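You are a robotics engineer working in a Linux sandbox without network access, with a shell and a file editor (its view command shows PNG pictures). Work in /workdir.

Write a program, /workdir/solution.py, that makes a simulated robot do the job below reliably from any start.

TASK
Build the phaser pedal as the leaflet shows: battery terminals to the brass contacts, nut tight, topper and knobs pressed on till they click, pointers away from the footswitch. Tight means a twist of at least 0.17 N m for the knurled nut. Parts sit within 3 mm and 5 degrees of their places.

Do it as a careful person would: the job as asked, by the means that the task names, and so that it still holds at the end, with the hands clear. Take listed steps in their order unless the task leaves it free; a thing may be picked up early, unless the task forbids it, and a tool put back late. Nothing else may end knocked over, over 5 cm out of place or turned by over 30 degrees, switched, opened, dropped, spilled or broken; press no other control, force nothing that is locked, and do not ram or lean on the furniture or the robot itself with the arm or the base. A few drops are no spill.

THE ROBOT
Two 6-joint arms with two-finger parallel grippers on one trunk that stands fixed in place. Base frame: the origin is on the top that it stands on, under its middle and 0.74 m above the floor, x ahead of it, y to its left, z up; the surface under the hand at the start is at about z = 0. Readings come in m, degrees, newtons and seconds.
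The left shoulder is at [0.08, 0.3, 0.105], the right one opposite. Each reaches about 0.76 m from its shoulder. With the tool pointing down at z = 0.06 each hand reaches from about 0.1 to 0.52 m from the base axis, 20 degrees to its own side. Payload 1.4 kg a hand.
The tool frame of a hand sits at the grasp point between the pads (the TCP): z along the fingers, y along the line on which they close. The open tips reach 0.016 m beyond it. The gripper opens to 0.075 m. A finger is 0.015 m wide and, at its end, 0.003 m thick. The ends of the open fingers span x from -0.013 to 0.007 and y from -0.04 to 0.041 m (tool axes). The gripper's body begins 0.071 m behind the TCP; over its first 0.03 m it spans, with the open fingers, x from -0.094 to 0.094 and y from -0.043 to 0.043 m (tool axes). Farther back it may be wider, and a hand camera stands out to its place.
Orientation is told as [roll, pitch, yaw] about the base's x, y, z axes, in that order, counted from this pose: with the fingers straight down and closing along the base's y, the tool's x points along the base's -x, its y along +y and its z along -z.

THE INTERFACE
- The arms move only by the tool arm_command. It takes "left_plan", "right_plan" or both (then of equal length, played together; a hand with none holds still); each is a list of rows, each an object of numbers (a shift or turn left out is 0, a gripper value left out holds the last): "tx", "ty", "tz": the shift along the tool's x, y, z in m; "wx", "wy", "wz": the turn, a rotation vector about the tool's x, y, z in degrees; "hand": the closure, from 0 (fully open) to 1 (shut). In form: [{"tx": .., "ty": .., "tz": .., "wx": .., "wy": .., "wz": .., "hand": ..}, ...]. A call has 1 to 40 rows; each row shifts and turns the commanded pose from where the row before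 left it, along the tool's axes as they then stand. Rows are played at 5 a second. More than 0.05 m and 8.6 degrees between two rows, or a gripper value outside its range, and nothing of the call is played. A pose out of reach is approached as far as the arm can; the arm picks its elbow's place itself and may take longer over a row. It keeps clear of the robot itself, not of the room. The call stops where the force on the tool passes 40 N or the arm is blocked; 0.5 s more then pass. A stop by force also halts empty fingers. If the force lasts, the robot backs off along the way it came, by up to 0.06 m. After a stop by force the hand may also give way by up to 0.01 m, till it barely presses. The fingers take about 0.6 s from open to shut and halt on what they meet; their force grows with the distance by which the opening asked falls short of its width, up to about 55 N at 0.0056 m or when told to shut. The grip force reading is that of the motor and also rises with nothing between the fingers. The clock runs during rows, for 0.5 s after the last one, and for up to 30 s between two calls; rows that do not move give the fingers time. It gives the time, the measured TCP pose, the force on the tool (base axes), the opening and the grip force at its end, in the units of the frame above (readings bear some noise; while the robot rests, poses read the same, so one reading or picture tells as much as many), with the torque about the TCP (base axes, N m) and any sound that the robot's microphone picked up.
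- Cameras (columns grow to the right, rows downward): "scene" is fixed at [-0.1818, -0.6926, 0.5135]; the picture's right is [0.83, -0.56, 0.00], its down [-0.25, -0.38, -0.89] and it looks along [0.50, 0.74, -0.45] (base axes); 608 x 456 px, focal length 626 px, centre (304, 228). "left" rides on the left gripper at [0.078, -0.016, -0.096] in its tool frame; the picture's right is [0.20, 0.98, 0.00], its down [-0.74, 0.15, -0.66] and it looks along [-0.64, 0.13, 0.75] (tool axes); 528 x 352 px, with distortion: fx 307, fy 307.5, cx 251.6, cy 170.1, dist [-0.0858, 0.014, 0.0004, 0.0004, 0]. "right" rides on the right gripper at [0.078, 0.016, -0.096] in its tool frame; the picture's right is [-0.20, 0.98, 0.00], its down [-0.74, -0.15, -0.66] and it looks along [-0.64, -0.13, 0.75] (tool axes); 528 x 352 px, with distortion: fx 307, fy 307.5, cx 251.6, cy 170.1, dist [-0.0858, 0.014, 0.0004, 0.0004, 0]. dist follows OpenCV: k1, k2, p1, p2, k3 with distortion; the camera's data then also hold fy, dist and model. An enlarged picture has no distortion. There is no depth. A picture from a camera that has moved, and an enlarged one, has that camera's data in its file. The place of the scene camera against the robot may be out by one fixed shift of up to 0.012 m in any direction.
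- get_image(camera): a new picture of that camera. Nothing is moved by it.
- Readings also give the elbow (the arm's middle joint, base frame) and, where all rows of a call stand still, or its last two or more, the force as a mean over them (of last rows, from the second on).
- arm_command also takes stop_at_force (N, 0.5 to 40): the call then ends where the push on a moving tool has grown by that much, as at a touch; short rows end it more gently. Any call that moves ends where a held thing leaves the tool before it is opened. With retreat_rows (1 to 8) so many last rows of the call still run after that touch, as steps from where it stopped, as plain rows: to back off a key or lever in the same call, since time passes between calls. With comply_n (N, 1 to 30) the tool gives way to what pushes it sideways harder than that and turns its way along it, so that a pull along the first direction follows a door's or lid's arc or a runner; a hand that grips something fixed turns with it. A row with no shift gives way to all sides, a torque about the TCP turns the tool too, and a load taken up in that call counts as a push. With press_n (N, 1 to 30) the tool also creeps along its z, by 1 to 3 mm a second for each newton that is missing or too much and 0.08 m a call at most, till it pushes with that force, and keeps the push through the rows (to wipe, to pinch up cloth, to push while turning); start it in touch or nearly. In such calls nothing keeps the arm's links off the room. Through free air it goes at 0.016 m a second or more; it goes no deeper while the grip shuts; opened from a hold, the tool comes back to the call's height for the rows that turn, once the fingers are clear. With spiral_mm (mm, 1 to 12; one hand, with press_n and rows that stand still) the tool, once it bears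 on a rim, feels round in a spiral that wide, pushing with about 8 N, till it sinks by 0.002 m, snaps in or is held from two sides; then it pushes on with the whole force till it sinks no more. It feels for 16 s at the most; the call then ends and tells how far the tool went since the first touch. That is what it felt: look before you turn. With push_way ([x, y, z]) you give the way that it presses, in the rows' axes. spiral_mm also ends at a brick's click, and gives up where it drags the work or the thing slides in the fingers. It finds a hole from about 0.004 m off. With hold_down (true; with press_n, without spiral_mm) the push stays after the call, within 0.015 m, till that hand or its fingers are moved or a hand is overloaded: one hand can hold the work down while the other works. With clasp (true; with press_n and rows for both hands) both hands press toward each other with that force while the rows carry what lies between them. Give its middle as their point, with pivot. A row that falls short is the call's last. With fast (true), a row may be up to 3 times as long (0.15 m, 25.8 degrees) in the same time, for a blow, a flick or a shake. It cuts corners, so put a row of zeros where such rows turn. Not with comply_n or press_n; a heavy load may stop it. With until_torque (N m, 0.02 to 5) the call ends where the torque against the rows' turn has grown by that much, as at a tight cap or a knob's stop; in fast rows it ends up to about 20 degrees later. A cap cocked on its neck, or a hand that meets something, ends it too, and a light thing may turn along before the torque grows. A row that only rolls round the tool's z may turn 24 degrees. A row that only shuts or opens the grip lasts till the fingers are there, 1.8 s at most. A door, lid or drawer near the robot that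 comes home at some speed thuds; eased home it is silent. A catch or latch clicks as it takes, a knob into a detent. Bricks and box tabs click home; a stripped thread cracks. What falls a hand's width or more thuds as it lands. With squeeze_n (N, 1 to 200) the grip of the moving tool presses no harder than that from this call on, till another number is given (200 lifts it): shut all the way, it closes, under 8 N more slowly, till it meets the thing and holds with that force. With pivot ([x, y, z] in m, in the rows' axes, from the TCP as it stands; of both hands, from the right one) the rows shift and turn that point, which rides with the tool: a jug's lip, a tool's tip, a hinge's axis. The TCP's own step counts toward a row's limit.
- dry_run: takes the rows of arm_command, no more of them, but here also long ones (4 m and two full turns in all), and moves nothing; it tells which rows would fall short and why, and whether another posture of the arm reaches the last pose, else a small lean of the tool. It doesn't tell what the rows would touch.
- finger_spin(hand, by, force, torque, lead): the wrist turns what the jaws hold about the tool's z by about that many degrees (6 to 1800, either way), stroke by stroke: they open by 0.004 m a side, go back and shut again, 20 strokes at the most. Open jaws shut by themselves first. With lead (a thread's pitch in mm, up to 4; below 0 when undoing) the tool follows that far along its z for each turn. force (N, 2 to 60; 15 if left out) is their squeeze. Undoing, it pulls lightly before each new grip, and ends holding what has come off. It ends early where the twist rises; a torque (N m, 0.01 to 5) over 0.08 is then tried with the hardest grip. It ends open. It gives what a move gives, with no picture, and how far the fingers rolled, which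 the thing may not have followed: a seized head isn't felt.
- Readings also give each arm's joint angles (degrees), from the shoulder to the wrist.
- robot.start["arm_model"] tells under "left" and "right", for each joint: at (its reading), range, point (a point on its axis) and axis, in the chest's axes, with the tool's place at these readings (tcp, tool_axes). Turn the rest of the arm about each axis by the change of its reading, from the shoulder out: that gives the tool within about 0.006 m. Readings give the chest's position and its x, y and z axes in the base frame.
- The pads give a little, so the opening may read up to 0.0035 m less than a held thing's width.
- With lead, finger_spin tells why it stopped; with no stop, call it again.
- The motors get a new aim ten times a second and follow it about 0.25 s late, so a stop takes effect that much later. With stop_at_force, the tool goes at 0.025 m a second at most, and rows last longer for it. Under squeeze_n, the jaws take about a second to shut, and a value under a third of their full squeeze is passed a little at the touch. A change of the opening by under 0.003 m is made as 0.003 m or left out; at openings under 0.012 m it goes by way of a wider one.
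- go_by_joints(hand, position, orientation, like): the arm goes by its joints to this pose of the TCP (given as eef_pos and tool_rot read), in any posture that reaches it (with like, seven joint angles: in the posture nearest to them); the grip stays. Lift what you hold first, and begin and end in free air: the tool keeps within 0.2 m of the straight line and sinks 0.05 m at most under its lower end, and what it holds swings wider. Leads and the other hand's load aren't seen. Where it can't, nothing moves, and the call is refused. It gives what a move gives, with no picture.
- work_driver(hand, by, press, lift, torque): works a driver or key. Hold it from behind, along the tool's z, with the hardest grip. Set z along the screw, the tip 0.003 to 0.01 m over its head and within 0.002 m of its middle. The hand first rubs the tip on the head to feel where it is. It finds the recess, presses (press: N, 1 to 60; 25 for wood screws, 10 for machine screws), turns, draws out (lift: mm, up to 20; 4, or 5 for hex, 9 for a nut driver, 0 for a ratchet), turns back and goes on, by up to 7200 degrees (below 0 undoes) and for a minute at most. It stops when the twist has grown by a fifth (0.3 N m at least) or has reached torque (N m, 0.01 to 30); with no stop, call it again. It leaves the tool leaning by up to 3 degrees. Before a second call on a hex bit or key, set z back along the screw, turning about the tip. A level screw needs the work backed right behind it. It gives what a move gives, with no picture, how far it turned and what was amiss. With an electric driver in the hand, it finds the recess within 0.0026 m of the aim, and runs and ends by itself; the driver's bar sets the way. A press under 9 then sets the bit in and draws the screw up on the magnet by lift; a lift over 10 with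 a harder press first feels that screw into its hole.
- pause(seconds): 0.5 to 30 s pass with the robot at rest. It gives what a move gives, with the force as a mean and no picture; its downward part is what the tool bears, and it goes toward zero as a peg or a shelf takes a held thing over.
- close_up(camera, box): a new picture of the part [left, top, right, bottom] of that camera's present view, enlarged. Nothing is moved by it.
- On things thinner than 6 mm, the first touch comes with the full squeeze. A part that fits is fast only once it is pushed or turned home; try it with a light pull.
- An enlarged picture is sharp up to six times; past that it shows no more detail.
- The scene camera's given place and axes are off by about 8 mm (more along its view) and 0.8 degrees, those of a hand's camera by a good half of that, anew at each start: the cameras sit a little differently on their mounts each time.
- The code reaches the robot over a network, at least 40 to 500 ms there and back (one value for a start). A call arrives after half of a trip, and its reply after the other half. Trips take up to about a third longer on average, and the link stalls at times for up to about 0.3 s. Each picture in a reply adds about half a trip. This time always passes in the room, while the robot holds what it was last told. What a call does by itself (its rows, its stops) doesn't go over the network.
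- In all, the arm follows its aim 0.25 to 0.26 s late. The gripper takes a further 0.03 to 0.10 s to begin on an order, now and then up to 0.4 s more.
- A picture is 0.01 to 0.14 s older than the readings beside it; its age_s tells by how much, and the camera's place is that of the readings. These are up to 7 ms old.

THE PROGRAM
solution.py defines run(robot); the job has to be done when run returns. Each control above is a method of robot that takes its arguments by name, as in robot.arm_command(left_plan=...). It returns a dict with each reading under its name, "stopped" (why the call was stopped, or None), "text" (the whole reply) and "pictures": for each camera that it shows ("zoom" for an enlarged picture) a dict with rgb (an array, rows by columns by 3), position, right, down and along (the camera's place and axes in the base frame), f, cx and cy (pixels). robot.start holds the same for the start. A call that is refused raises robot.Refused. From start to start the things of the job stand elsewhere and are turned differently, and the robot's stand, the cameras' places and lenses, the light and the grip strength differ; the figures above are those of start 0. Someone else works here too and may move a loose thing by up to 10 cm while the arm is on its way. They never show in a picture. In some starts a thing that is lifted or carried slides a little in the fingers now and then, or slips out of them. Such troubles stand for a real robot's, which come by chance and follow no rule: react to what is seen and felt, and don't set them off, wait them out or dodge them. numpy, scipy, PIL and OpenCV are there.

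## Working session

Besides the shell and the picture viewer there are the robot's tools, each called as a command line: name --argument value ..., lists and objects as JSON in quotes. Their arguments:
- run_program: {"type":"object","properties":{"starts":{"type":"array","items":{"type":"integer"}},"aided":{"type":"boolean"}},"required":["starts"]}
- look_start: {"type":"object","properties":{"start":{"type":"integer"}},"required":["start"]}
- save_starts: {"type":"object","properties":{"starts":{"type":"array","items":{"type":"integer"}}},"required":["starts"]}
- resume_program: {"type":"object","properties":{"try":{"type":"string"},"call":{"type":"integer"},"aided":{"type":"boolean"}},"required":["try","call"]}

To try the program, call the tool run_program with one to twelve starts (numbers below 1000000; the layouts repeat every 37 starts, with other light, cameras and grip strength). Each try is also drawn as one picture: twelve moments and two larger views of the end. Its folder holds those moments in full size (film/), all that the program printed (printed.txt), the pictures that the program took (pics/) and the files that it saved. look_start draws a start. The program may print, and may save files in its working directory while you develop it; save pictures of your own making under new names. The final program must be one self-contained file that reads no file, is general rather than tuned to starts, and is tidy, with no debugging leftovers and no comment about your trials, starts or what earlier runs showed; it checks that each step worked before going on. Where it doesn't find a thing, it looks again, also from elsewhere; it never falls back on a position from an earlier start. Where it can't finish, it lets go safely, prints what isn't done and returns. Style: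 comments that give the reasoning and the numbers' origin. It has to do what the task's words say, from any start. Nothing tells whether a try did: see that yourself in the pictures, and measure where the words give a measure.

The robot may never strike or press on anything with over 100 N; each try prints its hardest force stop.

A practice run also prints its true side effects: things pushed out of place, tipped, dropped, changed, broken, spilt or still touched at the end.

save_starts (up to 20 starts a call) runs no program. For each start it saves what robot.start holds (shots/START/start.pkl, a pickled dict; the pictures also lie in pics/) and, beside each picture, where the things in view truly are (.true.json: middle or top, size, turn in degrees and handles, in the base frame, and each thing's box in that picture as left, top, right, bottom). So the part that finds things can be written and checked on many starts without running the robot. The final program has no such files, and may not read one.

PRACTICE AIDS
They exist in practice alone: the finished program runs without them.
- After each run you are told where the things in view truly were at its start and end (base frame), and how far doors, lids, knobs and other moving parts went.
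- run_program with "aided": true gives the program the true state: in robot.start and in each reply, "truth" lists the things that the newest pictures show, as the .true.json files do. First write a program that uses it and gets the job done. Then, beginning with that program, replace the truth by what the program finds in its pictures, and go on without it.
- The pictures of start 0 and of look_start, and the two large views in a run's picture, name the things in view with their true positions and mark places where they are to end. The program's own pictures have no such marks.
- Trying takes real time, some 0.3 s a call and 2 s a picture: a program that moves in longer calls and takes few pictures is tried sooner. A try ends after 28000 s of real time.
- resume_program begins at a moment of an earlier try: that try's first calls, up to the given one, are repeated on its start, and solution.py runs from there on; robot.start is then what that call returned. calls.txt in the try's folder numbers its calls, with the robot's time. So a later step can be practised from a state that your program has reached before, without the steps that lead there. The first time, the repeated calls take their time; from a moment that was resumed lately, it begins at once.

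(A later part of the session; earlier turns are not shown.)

```bash
cd /workdir; cat src/e_arm.py src/f_eyes.py
```

```text
from b_edges import *
from c_belief import *


# ---------------------------------------------------------------------------------------------
# The arms.
# ---------------------------------------------------------------------------------------------

class Trouble(Exception):
    """A step could not be done."""


def camera_pose(data):
    out = pose(1000 * np.array(data["position"]))
    out[:3, :3] = Rotation.from_matrix(np.c_[data["right"], data["down"], data["along"]]).as_matrix()
    return out


WIDEST = 75.0       # the gripper's opening
TIP = 16.0          # how far the fingertips reach beyond the TCP


class Arm(Uncertain):
    """One arm. Its true pose is its reading, corrected by six joint offsets and by the momentary slack."""

    JOINTS = [0, 1, 3, 4, 5, 6]     # the third of the seven readings is not a joint
    # Friction lets each joint rest about this far (degrees) behind its aim, either way.
    PLAY = np.array([0.13, 0.25, 0.25, 0.22, 0.20, 0.15])
    # What constant offsets leave unexplained: backlash and bending, which change as the arm moves.
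    SLACK = np.array([0.9, 0.9, 0.9, 0.25, 0.25, 0.25])

    def __init__(self, robot, belief, side):
        self.robot, self.belief, self.side = robot, belief, side
        self.sign = 1 if side == "left" else -1
        start = robot.start
        model, chest = start["arm_model"][side], 1000 * np.array(start["chest position"])
        self.zero = np.array(model["at"])[self.JOINTS]
        self.range = np.array(model["range"])[self.JOINTS]
        self.points = chest + 1000 * np.array(model["point"])[self.JOINTS]
        axes = np.array(model["axis"])[self.JOINTS]
        self.axes = axes / np.linalg.norm(axes, axis=1, keepdims=True)
        self.home = pose(chest + 1000 * np.array(model["tcp"]))
        self.home[:3, :3] = Rotation.from_matrix(np.array(model["tool_axes"]).T).as_matrix()

        # The tool is said to lie 2 to 6 degrees from its reading: about 2 degrees a joint.
        self.offsets, self.slack = np.zeros(6), np.zeros(6)
        self.offset_slot = belief.claim(np.full(6, 2.0), self.correct_offsets)
        self.slack_slot = belief.claim(self.SLACK, self.correct_slack)
        self.q = self.zero
        self.take(start)
        self.lag = np.zeros(6)      # how far behind its aim each joint rests
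        self.load = None

        self.lens = start["pictures"][side]
        self.told_mount = inv(self.chain(self.q)[0]) @ camera_pose(self.lens)
        self.camera = Frame(belief, self, self.told_mount, [6, 6, 6, 0.6, 0.6, 0.6])

    def correct_offsets(self, step):
        self.offsets = self.offsets + step

    def correct_slack(self, step):
        self.slack = self.slack + step

    def chain(self, q):
        """The tool's pose at these joint angles, and how it moves per degree of each joint."""
        link, points, axes = np.eye(4), [], []
        for point, axis, angle in zip(self.points, self.axes, np.radians(q - self.zero)):
            points.append(apply(link, point))
            axes.append(link[:3, :3] @ axis)
            turn = np.eye(4)
            turn[:3, :3] = cv2.Rodrigues(axis * angle)[0]
            turn[:3, 3] = point - turn[:3, :3] @ point
            link = link @ turn
        tool = link @ self.home
        return tool, np.c_[np.radians(np.cross(axes, tool[:3, 3] - points)), axes].T

    def solve(self, tool, q):
        """The joint angles near q that give this pose, and how far they miss it."""
        for _ in range(40):
            now, rates = self.chain(q)
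            miss = gap(tool, now)
            if norm(miss) < 1e-3:
                break
            step = np.linalg.solve(rates.T @ rates + 1e-3 * np.eye(6), rates.T @ miss)
            q = q + step * min(1, 20 / np.abs(step).max())
        return wrap(q), norm(miss)

    def pose(self):
        return nudge(self.chain(self.q + self.offsets)[0], self.slack)

    def rates(self):
        out = np.zeros((6, len(self.belief.cov)))
        out[:, self.offset_slot] = self.chain(self.q + self.offsets)[1]
        out[:, self.slack_slot] = np.eye(6)
        return out

    def joints_for(self, tool):
        """The joint readings at which the tool truly has this pose; None where it is out of reach."""
        # The search starts from the rest posture, swung toward the goal with the wrist rolled to suit.
        way = tool[:2, 3] - self.points[0, :2]
        swing = np.degrees(np.arctan2(way[1], way[0]))
        guess = np.r_[swing, self.zero[1:5], wrap(swing - yaw_of(tool))]
        q, miss = self.solve(nudge(tool, -self.slack), guess)
        q = q - self.offsets
        inside = np.all((q > self.range[:, 0] + 1.5) & (q < self.range[:, 1] - 1.5))
        return q if miss < 0.1 and inside else None

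    def reaches(self, *tools):
        return all(self.joints_for(tool) is not None for tool in tools)

    def take(self, reply):
        """Takes in the readings. The farther the arm has moved, the less holds of its slack."""
        roll, pitch, yaw = reply[self.side + "_tool_rot"]
        q = self.solve(hand_pose(1000 * np.array(reply[self.side + "_eef_pos"]), yaw, pitch, roll),
                       np.array(reply[self.side + "_joint angles"])[self.JOINTS])[0]
        kept = np.exp(-(4 + np.abs(q - self.q).sum()) / 150)    # the 4 stands for the reading's own noise
        self.slack = self.slack * kept
        self.belief.fade(self.slack_slot, kept, self.SLACK * np.sqrt(1 - kept ** 2))
        self.q = q
        self.opening = 1000 * reply[self.side + "_gripper_width"]
        self.force = np.array(reply[self.side + "_force"])

    def span(self):
        """The true gap between the fingers; on a load the pads give, and it reads less."""
        return self.opening if self.load is None else max(self.opening, self.load.kind.width)

    def box_round(self, points, margin):
        """The box of the camera's view that holds these points with a margin (mm) round them."""
        lens, size = self.lens, np.array(self.lens["rgb"].shape[1::-1])
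        local = apply(inv(self.camera.pose()), points)
        if local[:, 2].min() < 30:
            return None
        flat = np.clip(local[:, :2] / local[:, 2:], -1.3, 1.3)
        flat = flat * (1 + lens["dist"][0] * (flat ** 2).sum(1, keepdims=True))
        pixels = lens["f"] * flat + (lens["cx"], lens["cy"])
        wanted = np.ptp(pixels, axis=0) + 2 * margin * lens["f"] / local[:, 2].mean()
        half = size / 2 * np.clip((wanted / size).max(), 1 / 5.5, 1)       # sharp up to six times
        middle = np.clip((pixels.min(0) + pixels.max(0)) / 2, half, size - half)
        return np.r_[middle - half, middle + half]

    def picture(self, box=None):
        """The hand camera's view, or a box of it, without distortion."""
        height, width = self.lens["rgb"].shape[:2]
        box = [0, 0, width, height] if box is None else [int(round(v)) for v in box]
        return Picture(self.robot.close_up(camera=self.side, box=box)["pictures"]["zoom"], self.camera)

    def play(self, path, opening=None, **options):
        """Plays one row for each set of joint aims."""
        rows, last = [], self.chain(self.q + self.lag)[0]
        for q in path:
            now = self.chain(q)[0]
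            step = inv(last) @ now
            turn = Rotation.from_matrix(step[:3, :3]).as_rotvec(degrees=True)
            rows.append(dict(zip(("tx", "ty", "tz", "wx", "wy", "wz"), map(float, np.r_[step[:3, 3] / 1000, turn]))))
            last = now
        if opening is not None:
            rows[0]["hand"] = float(np.clip(1 - opening / WIDEST, 0, 1))
        reply = self.robot.arm_command(**{self.side + "_plan": rows}, **options)
        self.take(reply)
        self.lag = np.clip(path[-1] - self.q, -self.PLAY, self.PLAY)
        return reply

    def stay(self, rows=1, opening=None, **options):
        return self.play([self.q + self.lag] * rows, opening, **options)

    def route(self, tools, pace, twirl):
        """Joint aims, one a row, through these true poses at no more than pace (mm a row)."""
        path, begin, last, lag = [], self.pose(), self.q, self.lag
        for tool in tools:
            end = self.joints_for(tool)
            if end is None:
                raise Trouble(f"the {self.side} hand cannot reach {tool[:3, 3].round()}")
            step = gap(tool, begin)
            # A row may turn by 8.6 degrees; the eased middle of a leg is 1.3 times as fast as its mean.
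            rates = np.array([self.chain(q)[1] @ (end - last) for q in np.linspace(last, end, 5)])
            shift, turn = np.linalg.norm(rates.reshape(-1, 2, 3), axis=2).max(0)
            count = max(2, int(np.ceil(1.3 * max(shift / pace, turn / twirl))))
            share = np.cumsum(np.minimum(np.sin(np.pi * (np.arange(count) + 0.5) / count), 0.7))
            # The aim leads each joint by its play, in the direction in which that joint has to go.
            moving = np.clip((end - last) / 0.15, -1, 1)
            lead = self.PLAY * moving + lag * (1 - np.abs(moving))
            for part in share / share[-1]:
                q = last + part * (end - last)
                # The TCP lies 44 mm off the wrist's axis; it keeps to a straight line, except in a wide swing.
                if norm(step[3:]) < 15 or norm(step[:3]) < 30:
                    midway = self.chain(q + self.offsets)[0]
                    midway[:3, 3] = begin[:3, 3] + part * step[:3] - self.slack[:3]
                    q = self.solve(midway, q + self.offsets)[0] - self.offsets
                path.append(q + lag + (lead - lag) * min(1, 2 * part))
            begin, last, lag = tool, end, lead
        return path

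    def go(self, *tools, pace=35.0, opening=None, **options):
        """Moves through these true poses and comes to rest."""
        path = self.route(tools, pace, 18.0 if options.get("fast") else 7.8)
        path += path[-1:]
        for first in range(0, len(path), 40):
            reply = self.play(path[first:first + 40], opening, **options)
            if reply["stopped"]:
                break
            if first + 40 < len(path):
                self.lag = path[first + 39] - self.q
        return reply
from d_parts import *
from e_arm import *


# ---------------------------------------------------------------------------------------------
# Seeing: a shape is slid over a picture till it locks on, then fitted in all six freedoms.
# ---------------------------------------------------------------------------------------------

def pixel_rates(picture, camera, at, points):
    """How these points of a thing move in the picture (N x 2 x 6) with each step of its pose."""
    arms = points @ at[:3, :3].T
    local = apply(inv(camera), arms + at[:3, 3])
    slope = np.stack([camera[:3, k] - local[:, k, None] / local[:, 2:] * camera[:3, 2] for k in (0, 1)], 1)
    slope *= picture.f / local[:, 2, None, None]
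    return np.concatenate([slope, np.radians(np.cross(arms[:, None], slope))], 2)


class Sighting:
    """One thing in one picture, expected at a pose with a doubt (6 x 6) as the camera sees it."""

    def __init__(self, picture, shape, expected, doubt, screens):
        self.picture, self.shape, self.screens = picture, shape, screens
        self.camera = picture.camera.pose()
        self.expected, self.doubt, self.at = expected, doubt + 1e-6 * np.eye(6), expected
        self.rough, self.match, self.length, self.whole = -1.0, 0.0, 0.0, 1.0

    def outline(self, spacing=4.0):
        return Outline(self.picture, self.camera, self.shape, self.at, self.screens, spacing)

    def surprise(self):
        step = gap(self.at, self.expected)
        return step @ np.linalg.solve(self.doubt, step)

    def lock(self, most=40):
        """Tries all likely shifts in the picture, for a few likely changes of size and turn."""
        outline = self.outline(5.0)
        if len(outline.points) < 8:
            return self
        some = slice(None, None, 1 + len(outline.points) // 160)
        pixels, weights, normals = outline.pixels[some], outline.weights[some], outline.normals[some]
        rates = pixel_rates(self.picture, self.camera, self.at, outline.points[some])
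        shift = rates.mean(0)
        shift_doubt = shift @ self.doubt @ shift.T
        to_step = self.doubt @ shift.T @ np.linalg.inv(shift_doubt)

        # The ways in which the outline may still change once its shift is given, largest first.
        values, vectors = np.linalg.eigh(self.doubt - to_step @ shift @ self.doubt)
        root = vectors * np.sqrt(np.maximum(values, 0))
        across = np.einsum("nk,nkj->nj", normals, rates) @ root
        _, sizes, ways = np.linalg.svd(across / np.sqrt(len(across)), full_matrices=False)
        # The edge maps forgive 2 pixels, so changes are tried 3 pixels apart.
        grids = [np.arange(-n, n + 1) * 3 / max(size, 1e-6) for size in sizes[:3] for n in [min(int(0.9 * size), 5)]]
        changes = np.stack(np.meshgrid(*grids), -1).reshape(-1, 3)
        changes = changes[np.argsort((changes ** 2).sum(1))[:most]]

        here = shift @ gap(self.at, self.expected)
        reach = np.clip(np.ceil(3.5 * np.sqrt(np.diag(shift_doubt)) / 2), 2, MARGIN).astype(int)
        shifts = 2.0 * np.stack(np.meshgrid(*[np.arange(-n, n + 1) for n in reach]), -1)
        unlikely = np.einsum("...i,ij,...j", shifts + here, np.linalg.inv(shift_doubt), shifts + here)
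        maps = self.picture.edge_maps()
        turns = np.round(np.arctan2(normals[:, 1], normals[:, 0]) / np.pi * 8).astype(int) % 8
        best, share = -np.inf, min(1.0, 2 * outline.length(self.picture) / outline.whole) ** 0.5
        for change in changes:
            step = root @ ways[:3].T @ change
            corners = np.clip(np.round((pixels + rates @ step - 0.5) / 2), 0, self.picture.size // 2 - 1)
            score = np.zeros(unlikely.shape, np.float32)
            for (u, v), turn, weight in zip(corners.astype(int) + MARGIN - reach, turns, weights / weights.sum()):
                score += np.float32(weight) * maps[turn, v:v + len(score), u:u + score.shape[1]]
            # A tenth more of the outline on edges outweighs a pose that is three deviations off.
            score = score * share - (unlikely + change @ change) / 90
            spot = np.unravel_index(score.argmax(), score.shape)
            if score[spot] > best:
                best, best_step = score[spot], step + to_step @ shifts[spot]
        self.rough, self.at = float(best), nudge(self.at, best_step)
        return self

    def fit(self, spreads=(2.5, 1.5, 1.0)):
        """Draws the outline onto the nearest edges, heeding nearer ones (pixels) each round."""
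        picture, firmness = self.picture, np.linalg.inv(self.doubt)
        for spread in spreads:
            outline = self.outline()
            if len(outline.points) < 8:
                self.match = self.length = 0.0
                return self
            scale = outline.depth / picture.f       # millimetres a pixel
            spread = np.maximum(spread, 0.15 / scale)
            outline.find_edges(picture, int(np.ceil(2.5 * spread.max())))
            # An edge is good to a third of a pixel and a tenth of a millimetre, and errs alike along 5 mm.
            worth = np.minimum(4 * scale / 5, 1) / (0.35 ** 2 + (0.1 / scale) ** 2)
            for _ in range(4):
                miss, weight = outline.match(picture.project(self.camera, apply(self.at, outline.points))[0], spread)
                rates = np.einsum("nk,nkj->nj", outline.normals,
                                  pixel_rates(picture, self.camera, self.at, outline.points))
                self.sureness = rates.T @ (rates * (weight * worth)[:, None])
                pull = rates.T @ (weight * worth * miss) + firmness @ gap(self.expected, self.at)
                self.at = nudge(self.at, np.linalg.solve(self.sureness + firmness, pull))
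        self.match = weight.sum() / outline.weights.sum()       # the share of the outline that lies on edges
        self.length, self.whole = outline.length(picture), outline.whole
        return self


class Thing(Frame):
    """A part of the kit. It rides on nothing, on a hand or on the pedal's base."""

    def __init__(self, belief, name, kind, arm=None, on=None, seat=None):
        super().__init__(belief, None, np.eye(4), np.ones(6))
        self.name, self.kind, self.arm = name, kind, arm
        self.on, self.seat = on, seat       # the part that takes it, and its pose there
        self.found = self.done = False

    def goal(self):
        return self.on.pose() @ self.seat

    def corners(self):
        return apply(self.pose(), self.kind.shape.corners())

    def miss(self):
        """The step from its seat to where it is, in the axes of the part that takes it."""
        return gap(inv(self.on.pose()) @ self.pose(), self.seat)

    def stand(self, at, spread, turn_spread):
        """Starts afresh, upright at about this place and heading: on its tray, or perhaps on the table."""
        self.put(None, pose((*at[:2, 3], self.kind.tray), yaw_of(at)),
                 [spread, spread, 0.3 if self.kind is BASE else self.kind.tray / 2, 0.15, 0.15, turn_spread])


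def likeness(logs, colour):
    """From 0 to 1, how like a colour these are. The spreads cover colour casts, and shadows in brightness."""
    values = np.stack([logs[..., 0] - logs[..., 1], logs[..., 2] - logs[..., 1], logs[..., 1]], -1)
    return np.exp(-0.5 * (((values - colour) / (0.13, 0.17, 0.45)) ** 2).sum(-1)).astype(np.float32)


class Eyes:
    """Finds things in the hand cameras' pictures and keeps the belief up to date with them."""

    GOOD_MATCH = 0.58       # a right fit has 0.7 to 0.85 of its outline on edges, a wrong one 0.2 to 0.5

    def __init__(self, belief, arms, things):
        self.belief, self.arms, self.things = belief, arms, things

    def screens(self, thing):
        """All that may hide a thing. The fingers are taken a little larger, as their shape is known less well."""
        return [(gripper_shape(arm.span()), arm.pose(), 0.8) for arm in self.arms] + \
               [(other.kind.shape, other.pose(), 0.15) for other in self.things if other.found and other is not thing]

    def learn(self, frame, camera, sighting, trust=1.0):
        """Hands a fit to the belief. A distance that is told from a size is no better than that size: 0.1 mm."""
        ray = sighting.at[:3, 3] - sighting.camera[:3, 3]
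        flaws = np.diag([0.03, 0.03, 0.03, 0.1, 0.1, 0.1]) ** 2
        flaws[:3, :3] += np.outer(ray, ray) * (0.001 + 0.1 / np.ptp(sighting.shape.corners(), axis=0).max()) ** 2
        firmness = np.linalg.inv(sighting.doubt)
        soften = trust * np.linalg.inv(np.eye(6) + sighting.sureness @ flaws)
        pull = (sighting.sureness + firmness) @ gap(sighting.at, sighting.expected)
        sureness = soften @ sighting.sureness
        seen = inv(sighting.camera) @ nudge(sighting.expected, np.linalg.solve(sureness + firmness, soften @ pull))
        self.belief.learn(frame.rates_from(camera), sureness, lambda: gap(camera.pose() @ seen, frame.pose()))

    def see_fingers(self, arm, picture):
        """The empty fingers show how the camera sits on its hand."""
        sighting = Sighting(picture, gripper_shape(arm.opening), arm.pose(), arm.doubt_from(arm.camera), [])
        if sighting.lock().fit().match > self.GOOD_MATCH:
            self.learn(arm, arm.camera, sighting, trust=0.1)
        trace(f"   fingers {arm.side} {sighting.match:.2f} s{sighting.surprise():.0f} {gap(arm.camera.local, arm.told_mount)}")  #DEV

    def see(self, picture, thing, moved=None):
        """Whether the picture shows a thing where it is believed to be, or within the spread moved of that.
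        None where too little of that place is in view to tell."""
        doubt = thing.doubt_from(picture.camera) + (0 if moved is None else np.diag(np.square(moved)))
        sighting = Sighting(picture, thing.kind.shape, thing.pose(), doubt, self.screens(thing))
        outline = sighting.outline()
        # A small piece will do to follow a thing, but could lock on to something else from farther off.
        vague = np.sqrt(np.trace(doubt[:3, :3])) > 5
        if outline.length(picture) < max(30, (0.4 if vague else 0.08) * outline.whole):
            return None
        if vague:
            sighting.lock()
        sighting.lock().fit()
        good = sighting.match > self.GOOD_MATCH and sighting.surprise() < 60
        trace(f"   see {thing.name} {picture.camera.parent.side[0]}{picture.number} {sighting.rough:.2f}/{sighting.match:.2f} s{sighting.surprise():.0f} len {sighting.length:.0f} d{gap(sighting.at, sighting.expected)}{'' if good else ' FAILED'}", picture, sighting)  #DEV
        if good:
            if moved is not None:
                thing.loosen(moved)
            self.learn(thing, picture.camera, sighting)
        return good

    def follow(self, picture, thing):
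        """As see, but allows for a thing that has been shoved, or has slid in the fingers."""
        seen = self.see(picture, thing)
        if seen is False:
            seen = bool(self.see(picture, thing, [5, 5, 0, 0, 0, 4] if thing.parent is None else [3, 3, 3, 5, 5, 5]))
        return seen

    def look(self, arm, *things, round_about=None):
        """Takes a picture, enlarged on some points or else on the first thing, and follows the things in it."""
        if round_about is None:
            round_about = things[0].corners()
        margin = 6 + 2 * np.sqrt(np.trace(things[0].doubt_from(arm.camera)[:3, :3]))
        picture = arm.picture(arm.box_round(round_about, margin))
        return [self.follow(picture, thing) for thing in things]

    def spots(self, picture, thing, screens):
        """The places, likeliest first, where the picture has a patch of a thing's colour within the arms' reach."""
        kind, camera = thing.kind, picture.camera.pose()
        height = kind.tray + kind.mark[2]
        pixels = np.stack(np.meshgrid(*[np.arange(0, n, 2) for n in picture.size]), -1)
        rays = np.dstack([(pixels - picture.centre) / picture.f, np.ones(pixels.shape[:2])]) @ camera[:3, :3].T
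        depth = (height - camera[2, 3]) / np.minimum(rays[..., 2], -1e-3)
        places = camera[:3, 3] + rays * depth[..., None]
        free = (places[..., 0] > 80) & (places[..., 0] < 480) & (np.abs(places[..., 1]) < 430)
        for shape, at, _ in screens[:len(self.arms)]:
            free[free] = ~shape.hides(apply(inv(at), camera[:3, 3]), apply(inv(at), places[free]), 1.0)
        if not free.any():
            return
        like = likeness(picture.log[::2, ::2], kind.colour) * free
        wide = kind.patch * picture.f / np.median(depth[free]) / 2
        score = cv2.GaussianBlur(like, (0, 0), wide / 4) - 0.7 * cv2.GaussianBlur(like, (0, 0), wide)
        # Round things are quick to try, and a cream knob on its pale tray stands out little.
        for _ in range(6 if kind.period else 25):
            spot = np.unravel_index(score.argmax(), score.shape)
            if score[spot] < 0.07:
                return
            cv2.circle(score, spot[::-1], int(wide), 0, -1)
            if not any(other.found and other is not thing and norm(other.pose()[:2, 3] - places[spot][:2]) < 12
                       for other in self.things):
                yield places[spot]

    def pointer_turn(self, picture, kind, sighting):
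        """By how much a knob's pointer is turned from its fitted pose; None where no such pointer shows."""
        points = np.stack([ring(0, 0, 17, radius, 120) for radius in (2.5, 3.5, 4.5, 5.5)])
        light = sample(picture.log, picture.project(sighting.camera, apply(sighting.at, points))[0])[..., 1].mean(0)
        contrast = kind.pointer * (light - np.median(light))
        if contrast.max() < 0.2 or contrast.max() < -1.5 * contrast.min():
            return None
        weights = np.maximum(contrast - contrast.max() / 2, 0)
        return np.degrees(np.angle(weights @ np.exp(2j * np.pi * np.arange(120) / 120)))

    def coloured(self, picture, kind, sighting):
        """Whether a fitted thing has its colour over a fair share, and its dark place in view."""
        def logs(middle, reach):
            points = np.stack(np.meshgrid(*np.linspace(np.subtract(middle, reach), np.add(middle, reach), 5).T), -1)
            return sample(picture.log, picture.project(sighting.camera, apply(sighting.at, points.reshape(-1, 3)))[0])

        patch = logs(kind.mark, kind.patch / 3)
        if kind.dark:
            place = apply(sighting.at, [kind.dark])
            for shape, at, _ in sighting.screens:
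                if shape.hides(apply(inv(at), sighting.camera[:3, 3]), apply(inv(at), place), 2.0)[0]:
                    return False
            if np.median(logs(kind.dark, 2)[:, 0]) > np.median(patch[:, 0]) - 0.35:
                return False
        return np.quantile(likeness(patch, kind.colour), 0.75) > 0.25

    def guesses(self, picture, thing):
        """Fits of a thing, standing upright and turned any way, at the spots of its colour; the best first."""
        kind, screens, fits = thing.kind, self.screens(thing), []
        for place in self.spots(picture, thing, screens):
            tries = []
            for turn in np.arange(0, kind.period, 12) if kind.period else [0]:
                at = pose(place, turn) @ pose(-np.array(kind.mark))
                thing.stand(at, kind.patch / 3, 4)
                doubt = thing.doubt_from(picture.camera)
                tries.append(Sighting(picture, kind.shape, thing.pose(), doubt, screens).lock(most=9))
            # A part that is nearly alike when turned gives several peaks; each of them gets a fit.
            rough = np.array([sighting.rough for sighting in tries])
            fits += [tries[k] for k in np.nonzero(rough >= np.maximum(np.roll(rough, 1), np.roll(rough, -1)))[0]]
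        good = []
        for sighting in sorted(fits, key=lambda s: -s.rough)[:7]:
            sighting.lock().fit()
            turn = self.pointer_turn(picture, kind, sighting) if kind.pointer else 0
            if turn:
                sighting.at = sighting.expected = sighting.at @ pose(yaw=turn)
                sighting.fit()
            trace(f"     try {thing.name} {sighting.rough:.2f}/{sighting.match:.2f} {sighting.length / sighting.whole:.2f} {turn} {self.coloured(picture, kind, sighting)} {sighting.at[:3, 3]} {yaw_of(sighting.at):.0f}", level=2)  #DEV
            if (sighting.match > self.GOOD_MATCH and sighting.length > 0.7 * sighting.whole and turn is not None
                    and self.coloured(picture, kind, sighting)):
                good.append(sighting)
        return sorted(good, key=lambda s: -s.match - s.rough)

    def search(self, arm, picture, thing):
        """Looks for a thing anywhere in a picture. What seems to be it is made sure of in an enlargement."""
        thing.found, tried = False, []
        for guess in self.guesses(picture, thing):
            if len(tried) > 1 or any(norm(guess.at[:2, 3] - place) < 15 for place in tried):
                continue
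            tried.append(guess.at[:2, 3])
            near = arm.picture(arm.box_round(apply(guess.at, thing.kind.shape.corners()), 12))
            for best in self.guesses(near, thing)[:1]:
                if best.match > self.GOOD_MATCH + 0.05 and best.rough > 0.25:
                    best.at = best.at @ pose(yaw=wrap(yaw_of(best.at), thing.kind.period or 360) - yaw_of(best.at))
                    thing.stand(best.at, 50, 10)
                    best.expected, best.doubt = thing.pose(), thing.doubt_from(arm.camera)
                    self.learn(thing, arm.camera, best.fit((1.5, 1.0)))
                    trace(f"   found {thing.name} {arm.side[0]}{near.number} {best.rough:.2f}/{best.match:.2f} at {thing.pose()[:3, 3]} {yaw_of(thing.pose()):.1f}", near, best)  #DEV
                    thing.found = True
                    return True
        return False
```

```bash
cd /workdir; cat src/g_job.py src/z_dev.py; cat tmp/exp.py
```

```text
from f_eyes import *


# ---------------------------------------------------------------------------------------------
# The job.
# ---------------------------------------------------------------------------------------------

CROSSING = 88.0     # the finished pedal is 72 mm tall, and after a long move a hand may hang 10 mm low
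UP = np.array([0.0, 0.0, 1.0])


class Job:
    def __init__(self, robot):
        belief = Belief()
        self.robot = robot
        left, right = self.arms = [Arm(robot, belief, side) for side in ("left", "right")]
        base = self.base = Thing(belief, "base", BASE)
        board = self.board = Thing(belief, "circuit board", BOARD, left, base, pose((BOARD_X, 0, STANDOFF_TOP)))
        self.shell = Thing(belief, "shell", SHELL, right, base, pose((0, 0, PLATE)))
        self.nut = Thing(belief, "nut", NUT, right, base, pose((FOOTSWITCH_X, 0, PLATE + SHELL_HEIGHT)))
        knobs = [Thing(belief, name, kind, right, board, pose((x - BOARD_X, y, 49.5 - STANDOFF_TOP)))
                 for name, kind, (x, y) in zip(("black knob", "cream knob", "red knob"),
                                               (BLACK_KNOB, CREAM_KNOB, RED_KNOB), POTS)]
        # In the leaflet's order. Each part is fitted by the arm on whose side its tray stands.
        self.parts = [Thing(belief, "right jack", JACK, left, base, pose((*JACK_SEATS[0], PLATE))),
                      Thing(belief, "left jack", JACK, left, base, pose((*JACK_SEATS[1], PLATE), 180)),
                      Thing(belief, "battery", BATTERY, left, base, pose((*BATTERY_SEAT, PLATE))),
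                      board, self.shell, self.nut,
                      Thing(belief, "topper", TOPPER, right, base, pose((FOOTSWITCH_X, 0, 58.0))), *knobs]
        self.eyes = Eyes(belief, self.arms, [base] + self.parts)

    def other(self, arm):
        return self.arms[arm is self.arms[0]]

    # -- Getting about ------------------------------------------------------------------------

    def aloft(self, arm, tool):
        """The pose over this one at which hand and load clear everything, leaning outward if the reach needs it."""
        low = [[0, 0, TIP]] if arm.load is None else apply(arm.load.local, arm.load.kind.shape.corners())
        outward = tool[:3, 3] - arm.points[0]
        axis = np.cross(outward, UP) / norm(outward[:2])
        for lean in range(0, 45, 3):
            high = nudge(tool, np.r_[0, 0, 0, lean * axis])
            high = lifted(high, max(0, CROSSING - apply(high, low)[:, 2].min()))
            if arm.reaches(high, lifted(high, 10)):
                return high
        raise Trouble(f"the {arm.side} hand cannot reach over {tool[:2, 3].round()}")

    def travel(self, arm, tool, opening=None):
        """Goes straight up, then across to the pose over this one."""
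        here, path = arm.pose(), [self.aloft(arm, tool)]
        if here[2, 3] < self.aloft(arm, here)[2, 3] - 8:
            path.insert(0, self.aloft(arm, here))
        arm.go(*path, opening=opening)

    def stand_by(self, arm, target):
        """Stands aside, where its camera sees a point from another side, just past the tips of the open fingers.
        From 430 mm it sees a quarter of a millimetre, and leaves the working hand room to turn."""
        eye = arm.told_mount[:3, 3]
        ray = (np.array([0, 0, TIP + 8]) - eye) / norm(np.array([0, 0, TIP + 8]) - eye)
        way = target[:2] - arm.points[0, :2]
        for pitch, swing, roll in product((-20, -26, -32), (0, 12, -12, 24, -24, 36, -36), (0, 20, -20)):
            tool = hand_pose((0, 0, 0), np.degrees(np.arctan2(way[1], way[0])) + swing * arm.sign, pitch)
            tool = tool @ nudge(np.eye(4), np.r_[0, 0, 0, roll * ray])
            tool[:3, 3] = target - apply(tool, eye + 430 * ray)
            if norm(tool[:2, 3] - arm.points[0, :2]) > 110 and arm.reaches(tool, lifted(tool, 10)):
                trace(f'  standby {pitch} {swing} {roll} {tool[:3, 3]}')   #DEV
                if norm(gap(tool, arm.pose())) > 30 or arm.opening < WIDEST - 5:
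                    self.travel(arm, tool, WIDEST)
                return
        trace('NO STANDBY')   #DEV
        self.travel(arm, self.viewpoints(arm)[0], WIDEST)

    # -- Finding things -----------------------------------------------------------------------

    @staticmethod
    def viewpoints(arm):
        """Over the arm's own tray first, then over the middle of the table, then round about."""
        s = arm.sign
        return [hand_pose(place, yaw, -3) for place, yaw in (
            ((180, s * 215, 155), 0), ((200, s * 60 - 30, 145), -s * 50), ((240, s * 200, 145), s * 5),
            ((190, s * 290, 150), -s * 25), ((190, s * 130, 145), s * 25), ((200, s * 10, 135), -s * 10),
            ((290, s * 120, 140), -s * 35), ((170, s * 340, 150), s * 10), ((300, s * 300, 140), -s * 15),
            ((300, s * 200, 145), -s * 100))]

    def look_round(self, arm, wanted):
        """Takes a wide picture, follows the known things in it and searches it for the wanted ones."""
        picture = arm.picture()
        if arm.load is None:
            self.eyes.see_fingers(arm, picture)
        for thing in self.eyes.things:
            if thing.found and thing.parent is None:
                self.eyes.see(picture, thing)
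        return [thing.found or self.eyes.search(arm, picture, thing) for thing in wanted]

    def survey(self):
        """Each hand looks over its tray, then at the base, which ties the two arms' errors together."""
        for arm in self.arms:
            # The leaflet and other things stand close ahead of the hands, so they draw straight back first.
            arm.go(hand_pose((330, arm.sign * 290, 130)), self.viewpoints(arm)[0])
            mine = sorted((part for part in self.parts if part.arm is arm), key=lambda part: -part.kind.patch)
            self.look_round(arm, mine)
            arm.go(self.viewpoints(arm)[1])
            self.look_round(arm, [self.base] + mine)
            if arm is self.arms[0]:
                arm.go(self.viewpoints(arm)[2])
                self.look_round(arm, [self.base] + mine)
        if not self.base.found:
            self.find(self.base, self.arms[1])

    def find(self, thing, arm):
        """Searches for a thing from where the hand is, then from one viewpoint after another."""
        thing.found = False
        for seeker in (arm, self.other(arm)):
            if self.eyes.search(seeker, seeker.picture(), thing):
                return
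        for seeker in (arm, self.other(arm)):
            self.travel(self.other(seeker), self.viewpoints(self.other(seeker))[0])
            for view in self.viewpoints(seeker):
                self.travel(seeker, view, WIDEST if seeker.load is None else None)
                if self.look_round(seeker, [thing])[0]:
                    return
        raise Trouble(f"the {thing.name} is nowhere to be seen")

    def watch(self, thing):
        """Both cameras look at a part and at the pedal round its seat. Tells whether each of the two was seen."""
        pedal = [self.base] + [part for part in (self.shell, self.board) if part.done and part is not thing]
        points = np.vstack([thing.corners(), apply(thing.goal(), np.vstack([rect(-35, 35, -30, 30, 0),
                                                                            thing.kind.shape.corners()]))])
        seen = [self.eyes.look(arm, *pedal, thing, round_about=points) for arm in (thing.arm, self.other(thing.arm))]
        trace(f"  watch {thing.name}: miss {thing.miss()} doubt {np.sqrt(np.diag(thing.doubt_from(thing.on)))}")   #DEV
        return any(each[-1] for each in seen), any(any(each[:-1]) for each in seen)

    # -- Picking up ---------------------------------------------------------------------------

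    def room_for(self, thing, tool, opening):
        """Whether the open fingers can come straight down to this pose without meeting another thing."""
        outlines = np.array(gripper_shape(opening).solids[:-1], object)
        points = np.vstack([np.linspace(corners[:4], corners[4:], 5).reshape(-1, 3) for corners in outlines])
        points = apply(tool, points.astype(float))
        for other in self.eyes.things:
            back = inv(other.pose())
            if other.found and other is not thing and other.kind.shape.hides(
                    apply(back, tool[:3, 3] + 5000 * UP), apply(back, points), 2.0).any():
                return False
        return True

    def grips(self, thing, at, goal):
        """The tool poses, in a part's own axes, that can take it here and bring it there; the plainest first."""
        kind, arm = thing.kind, thing.arm
        ways = [(turn, lean) for turn in kind.turns for lean in ((0,) if kind is NUT else range(0, 31, 5))]
        for turn, lean in sorted(ways, key=lambda way: way[1] + 0.1 * abs(way[0])):
            grip = hand_pose(kind.hold, turn, -lean) @ pose((0, 0, -TIP))
            # The margin above the seat is for the look before the part goes in, and for the arm's sag.
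            if (arm.reaches(at @ grip, lifted(at @ grip, 35), goal @ grip, lifted(goal @ grip, kind.entry + 22))
                    and (thing.parent is not None or self.room_for(thing, at @ grip, kind.width + 12))):
                yield grip

    def pick(self, thing, grip):
        """Comes down on a part in stages, looking each time, and shuts the fingers on it."""
        arm, kind = thing.arm, thing.kind
        opening = min(kind.width + (14 if thing.parent is None else 9), WIDEST)
        self.travel(arm, thing.pose() @ grip, opening)
        above = np.ptp(kind.shape.corners()[:, 2]) - kind.hold[2] + 8
        for height in (above, 0, 0, 0, None):
            if not self.eyes.look(arm, thing)[0]:
                thing.found = False
                raise Trouble(f"the {thing.name} is no longer where it was")
            miss = gap(thing.pose() @ grip, arm.pose())
            trace(f"  pick {thing.name}: miss {miss} doubt {np.sqrt(np.diag(thing.doubt_from(arm)))}")   #DEV
            if height is None or (norm(miss[:2]) < 1.3 and abs(miss[2]) < 0.9):
                break
            arm.go(lifted(thing.pose() @ grip, height), pace=15)
        arm.stay(opening=0, squeeze_n=kind.squeeze)
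        trace(f"  gripped {thing.name}: opening {arm.opening:.1f}")   #DEV
        if not -4.5 < arm.opening - kind.width < 3:
            arm.stay(opening=opening)
            thing.loosen([3, 3, 1, 1, 1, 10])
            raise Trouble(f"the fingers did not close on the {thing.name}")
        # The jaws shove it to their middle and turn it square to them.
        shove = np.array([0.4, 0.4, 0.3, 1.0, 1.0, 1.5])
        shove[1] += abs((arm.pose()[:3, 1] @ miss[:3]))
        thing.hand_to(arm, shove)
        arm.load = thing
        self.eyes.look(arm, thing)
        trace(f"  held {thing.name}: {gap(thing.local, inv(grip))}")   #DEV

    # -- Fitting ------------------------------------------------------------------------------

    def holding(self, thing, height):
        """The tool pose that holds a part this high over its seat."""
        return lifted(thing.goal(), height) @ inv(thing.local)

    def line_up(self, thing):
        """Brings a held part to just over its seat, correcting on the way down so that no joint has to reverse."""
        arm, kind = thing.arm, thing.kind
        self.travel(arm, self.holding(thing, kind.entry + 12))
        for height in (12, 6, 2.5, 1.5, 1.5, 1.5, None):
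            part_seen, pedal_seen = self.watch(thing)
            if not pedal_seen:
                self.find(self.base, self.other(arm))
                return self.line_up(thing)
            if not part_seen:
                raise Trouble(f"the {thing.name} is not where the hand held it")
            miss = thing.miss()
            if height is None or (miss[2] < kind.entry + 3.5 and norm(miss[:2]) < kind.play):
                return
            arm.go(self.holding(thing, kind.entry + height), pace=15)

    def push(self, thing, force, seconds, **options):
        """Pushes a held part straight down."""
        arm = thing.arm
        reply = arm.stay(int(5 * seconds), press_n=force, push_way=list(-arm.pose()[2, :3]), **options)
        self.base.loosen([0.7, 0.7, 0, 0, 0, 0.5])
        thing.loosen([0.5, 0.5, 0.7, 1, 1, 1])
        return reply

    def let_go(self, thing, parent):
        """Opens the fingers a little and eases the push, so that they do not slide down the part."""
        arm = thing.arm
        thing.hand_to(parent, [0.5, 0.5, 1, 1.5, 1.5, 1.5])
        arm.load = None
        arm.stay(opening=min(thing.kind.width + 9, WIDEST))

    def fit(self, thing):
        arm, kind = thing.arm, thing.kind
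        self.stand_by(self.other(arm), thing.goal()[:3, 3] + 10 * UP)
        if not thing.found:
            self.find(thing, arm)
        grip = next(self.grips(thing, thing.pose(), thing.goal()), None)
        if grip is None:
            raise Trouble(f"no grip will bring the {thing.name} to its seat")
        trace(f"  grip {Rotation.from_matrix((grip @ DOWN)[:3, :3]).as_euler('xyz', degrees=True)}")   #DEV
        self.pick(thing, grip)
        self.line_up(thing)
        checkpoint(self, "over " + thing.name)   #DEV
        self.seat(thing)

    def seat(self, thing):
        arm, kind = thing.arm, thing.kind
        arm.go(self.holding(thing, 0), pace=4)
        self.watch(thing)
        self.push(thing, 5, 1.5)
        self.watch(thing)
        self.let_go(thing, self.base)
        arm.go(self.aloft(arm, arm.pose()))
        self.watch(thing)
        miss = thing.miss()
        thing.done = norm(miss[:2]) < 2.5 and abs(miss[2]) < 1.5 and norm(miss[3:]) < 4
        if not thing.done:
            raise Trouble(f"the {thing.name} is not in its seat")
# development harness
import pickle, os, time, io, traceback
np.set_printoptions(precision=2, suppress=True, linewidth=220)
DEV = dict(calls=0, pics=0, t=0.0, log=[], level=1, ov={}, truth={})
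NM = {'pedal base': 'base', 'pedal jack': 'jack', 'block battery': 'battery', 'phaser circuit board': 'board', 'pedal shell': 'shell', 'knurled nut': 'nut', 'footswitch topper': 'topper', 'pointer knob': 'knob'}


def trace(msg, picture=None, sighting=None, level=1):
    if level <= DEV['level']:
        line = f"{DEV['calls']:3d} {DEV['t']:5.1f} {msg}"
        if not DEV.get('offline'):
            with open('trace.txt', 'a') as f:
                print(line, file=f)
        if DEV.get('offline') or not msg.startswith((' ', 'CHECK')):
            print(line, flush=True)
    if picture is not None and not DEV.get('offline'):
        DEV['log'].append(('fit', picture.number, msg, sighting.camera, sighting.at, sighting.outline(3.0).pixels.astype(np.float32), [k for k, v in globals().items() if isinstance(v, Kind) and v.shape is sighting.shape][:1], [(None if not isinstance(s, Shape) else ([k for k, v in globals().items() if isinstance(v, Kind) and v.shape is s] or [float(np.ptp(np.vstack(s.solids[:1] + s.solids[4:5])[:, 1]) - 12.84)])[0], a, g) for s, a, g in sighting.screens]))


class Recorder:
    def __init__(self, robot):
        self.robot, self.start, self.Refused = robot, robot.start, robot.Refused

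    def __getattr__(self, name):
        def call(**k):
            try:
                r = getattr(self.robot, name)(**k)
            except self.robot.Refused as e:
                trace(f'REFUSED {name} {e}')
                raise
            DEV['calls'] += 1
            DEV['t'] = r.get('time_s', DEV['t'])
            lite = {a: b for a, b in r.items() if a != 'pictures'}
            if name == 'close_up':
                DEV['pics'] += 1
                r['pictures']['zoom']['number'] = DEV['pics']
                lite['zoom'] = {a: b for a, b in r['pictures']['zoom'].items() if a != 'rgb'}
            else:
                extra = [l for l in r['text'].split('\n') if l.strip() and not l.startswith(('time_s', 'left_', 'right_', 'chest')) and 'joints allow' not in l]
                opts = ' '.join(f'{a}={b}' for a, b in k.items() if not a.endswith('_plan') and a != 'push_way')
                side = k.get('hand') or ('left' if 'left_plan' in k else 'right')
                if opts or r['stopped'] or any('sound' in l or 'reach' in l for l in extra) or DEV['level'] > 1:
                    trace(f"      {name} {opts} F{np.array(r[side + '_force'])} M{np.array(r[side + '_moment'])} w{1000 * r[side + '_gripper_width']:.1f} {r['stopped']} | {' '.join(extra)[:400]}")
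            for t in r.get('truth') or []:
                if t['name'] in NM:
                    DEV['truth'].setdefault(DEV['calls'], []).append(t)
            DEV['log'].append(('call', name, k, lite))
            return r
        return call


class Pk(pickle.Pickler):
    def persistent_id(self, o):
        if isinstance(o, Recorder):
            return 'ROBOT'
        if isinstance(o, (type, Kind)):
            for k, v in globals().items():
                if v is o:
                    return k


def checkpoint(job, name):
    trace(f'CHECKPOINT {name} at call {DEV["calls"]}')
    if not DEV.get('offline'):
        with open(f'ck{DEV["calls"]}.pkl', 'wb') as f:
            Pk(f).dump((job, name, DEV['calls']))


def restore(robot, path):
    class Up(pickle.Unpickler):
        def persistent_load(self, k):
            return robot if k == 'ROBOT' else globals()[k]
    job, name, DEV['calls'] = Up(open(path, 'rb')).load()
    return job


def show_truth(*names):
    if DEV['truth']:
        k = max(DEV['truth'])
        trace('TRUTH ' + ' | '.join(f"{NM[t['name']]} {np.array(t['centre']) * 1000} z{t['foot_top_z'][0] * 1000:.0f} y{t['yaw']:.0f} t{t['tilt']}" + ''.join(f' {a}={b}' for a, b in t.items() if a not in ('name', 'centre', 'size', 'yaw', 'tilt', 'foot_top_z', 'box')) for t in DEV['truth'][k] if not names or NM[t['name']] in names))


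def run(robot):
    t0 = time.time()
    robot = Recorder(robot)
    try:
        main(robot)
    except Exception:
        print(traceback.format_exc())
    finally:
        print('real', time.time() - t0, 'cpu', time.process_time())
        if not DEV.get('offline'):
            pickle.dump((robot.start, DEV['log']), open('log.pkl', 'wb'))
def main(robot):
    job = restore(robot, '/workdir/runs/015_start1/ck240.pkl')
    nut, arm = job.nut, job.arms[1]
    job.stand_by(job.arms[0], nut.goal()[:3, 3] + 10 * UP)
    def look():
        job.base.loosen([1, 1, 0, 0, 0, 1])
        job.watch(nut)
        trace(f'miss {nut.miss()} tool-nut {arm.pose()[:3, 3] - nut.pose()[:3, 3]} q6 {arm.q[5]:.0f}'); show_truth('nut', 'base')
    def at(yaw, up=2.5):
        return hand_pose(nut.pose()[:3, 3] + (TIP + up) * UP, yaw)
    way = nut.pose()[:2, 3] - arm.points[0, :2]; mid = np.degrees(np.arctan2(way[1], way[0]))
    for k in range(6):
        job.let_go(nut, job.base)
        start = mid + 90; start += wrap(yaw_of(nut.pose()) + 15 - start, 30)
        arm.go(at(start, 4), fast=True)
        look()
        arm.go(at(start), pace=10)
        arm.stay(opening=0, squeeze_n=20); nut.hand_to(arm, [.5, .5, .5, 1, 1, 5]); arm.load = nut
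        r = arm.go(arm.pose() @ pose(yaw=180), **(dict(press_n=4) if k < 3 else dict(fast=True)))
        trace(f'M {r["right_moment"]} F {r["right_force"]}')
        nut.loosen([1, 1, 1, 1, 1, 3])
        look()
        checkpoint(job, 'stroke')
```

```bash
cd /workdir; ls runs/015_start1 runs/016_start1 runs/017_start1; cat runs/015_start1/printed.txt | cut -c1-330 | tail -40; cat tmp/ov.py tmp/lib.py; ls tmp/*.png
```

```text
runs/015_start1:
calls.txt
ck240.pkl
ck243.pkl
ck246.pkl
ck249.pkl
film
film.png
log.pkl
pics
printed.txt
solution.py
trace.txt

runs/016_start1:
calls.txt
ck250.pkl
film
film.png
log.pkl
pics
printed.txt
solution.py
trace.txt

runs/017_start1:
calls.txt
ck250.pkl
ck259.pkl
ck268.pkl
ck277.pkl
ck286.pkl
ck295.pkl
film
film.png
log.pkl
pics
printed.txt
solution.py
trace.txt
240 250.3 TRUTH base [302. -36.  34.] z0 y-93 t0 | nut [253. -34.  59.] z55 y-1 t0
241 316.7 tool [253.69 -34.83  64.94] -71 q6 118
243 316.7 TRUTH base [303. -36.  34.] z0 y-92 t0 | nut [254. -35.  59.] z55 y-3 t0
244 393.6 tool [254.58 -36.04  66.26] -72 q6 118
246 393.6 TRUTH base [304. -36.  34.] z0 y-91 t0 | nut [255. -35.  59.] z55 y-4 t0
247 469.6 tool [254.64 -39.06  65.53] -73 q6 118
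249 469.6 TRUTH base [305. -36.  34.] z0 y-91 t0 | nut [256. -35.  59.] z55 y-5 t0
real 319.39571142196655 cpu 5.204021914
"""ov.py RUN pics(comma) [cols] [width]: overlays of the fits"""
from lib import *
d,st,log=runlog(sys.argv[1]);Z=zooms(d);ims=[];cols=int(sys.argv[3]) if len(sys.argv)>3 else 3;W=int(sys.argv[4]) if len(sys.argv)>4 else 528
first=min(e[3]['zoom']['number'] for e in log if e[0]=='call' and e[1]=='close_up');n=sum(1 for e in log if e[0]=='call' and e[1]=='close_up');Z=Z[-n:]
for k in map(int,sys.argv[2].split(',')):
    im=cv2.imread(Z[k-first]);sc=W/im.shape[1];im=cv2.resize(im,(W,int(W*2/3)),interpolation=cv2.INTER_CUBIC);im=np.clip(255*(im/255.)**0.7,0,255).astype('u1')
    fits={}
    for e in log:
        if e[0]=='fit' and e[1]==k: fits[e[2].split(str(k))[0]]=e
    if not os.environ.get('BARE'):
      for j,e in enumerate(fits.values()):
        for u in (e[5]+.5)*sc-.5: cv2.circle(im,tuple(np.round(u*4).astype(int)),3,(0,0,255) if 'FAILED' in e[2] else [(0,255,0),(255,255,0),(255,0,255)][j%3],-1,cv2.LINE_AA,2)
    im=im[::-1,::-1].copy();cv2.putText(im,str(k),(5,18),0,0.55,(0,255,255),1);ims.append(im)
while len(ims)%cols: ims.append(ims[0]*0)
cv2.imwrite('/workdir/tmp/a.png',np.vstack([np.hstack(ims[i:i+cols]) for i in range(0,len(ims),cols)]))
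import sys,types,pickle,glob,os
import numpy as np,cv2
sys.path.insert(0,'/workdir')
def load(path='/workdir/solution.py'):
    mod=types.ModuleType('sol');sys.modules['sol']=mod
    exec(compile(open(path).read(),path,'exec'),mod.__dict__);mod.DEV['offline']=True
    return mod
def runlog(d):
    d=glob.glob('/workdir/runs/'+d+'*')[0] if not os.path.isdir(d) else d
    st,log=pickle.load(open(d+'/log.pkl','rb'));return d,st,log
def zooms(d): return sorted(glob.glob(d+'/pics/*zoom.png'),key=lambda f:int(os.path.basename(f).split('_')[0]))
tmp/a.png
tmp/b.png
tmp/sc0.png
tmp/sc12.png
tmp/sc18.png
tmp/sc6.png
```

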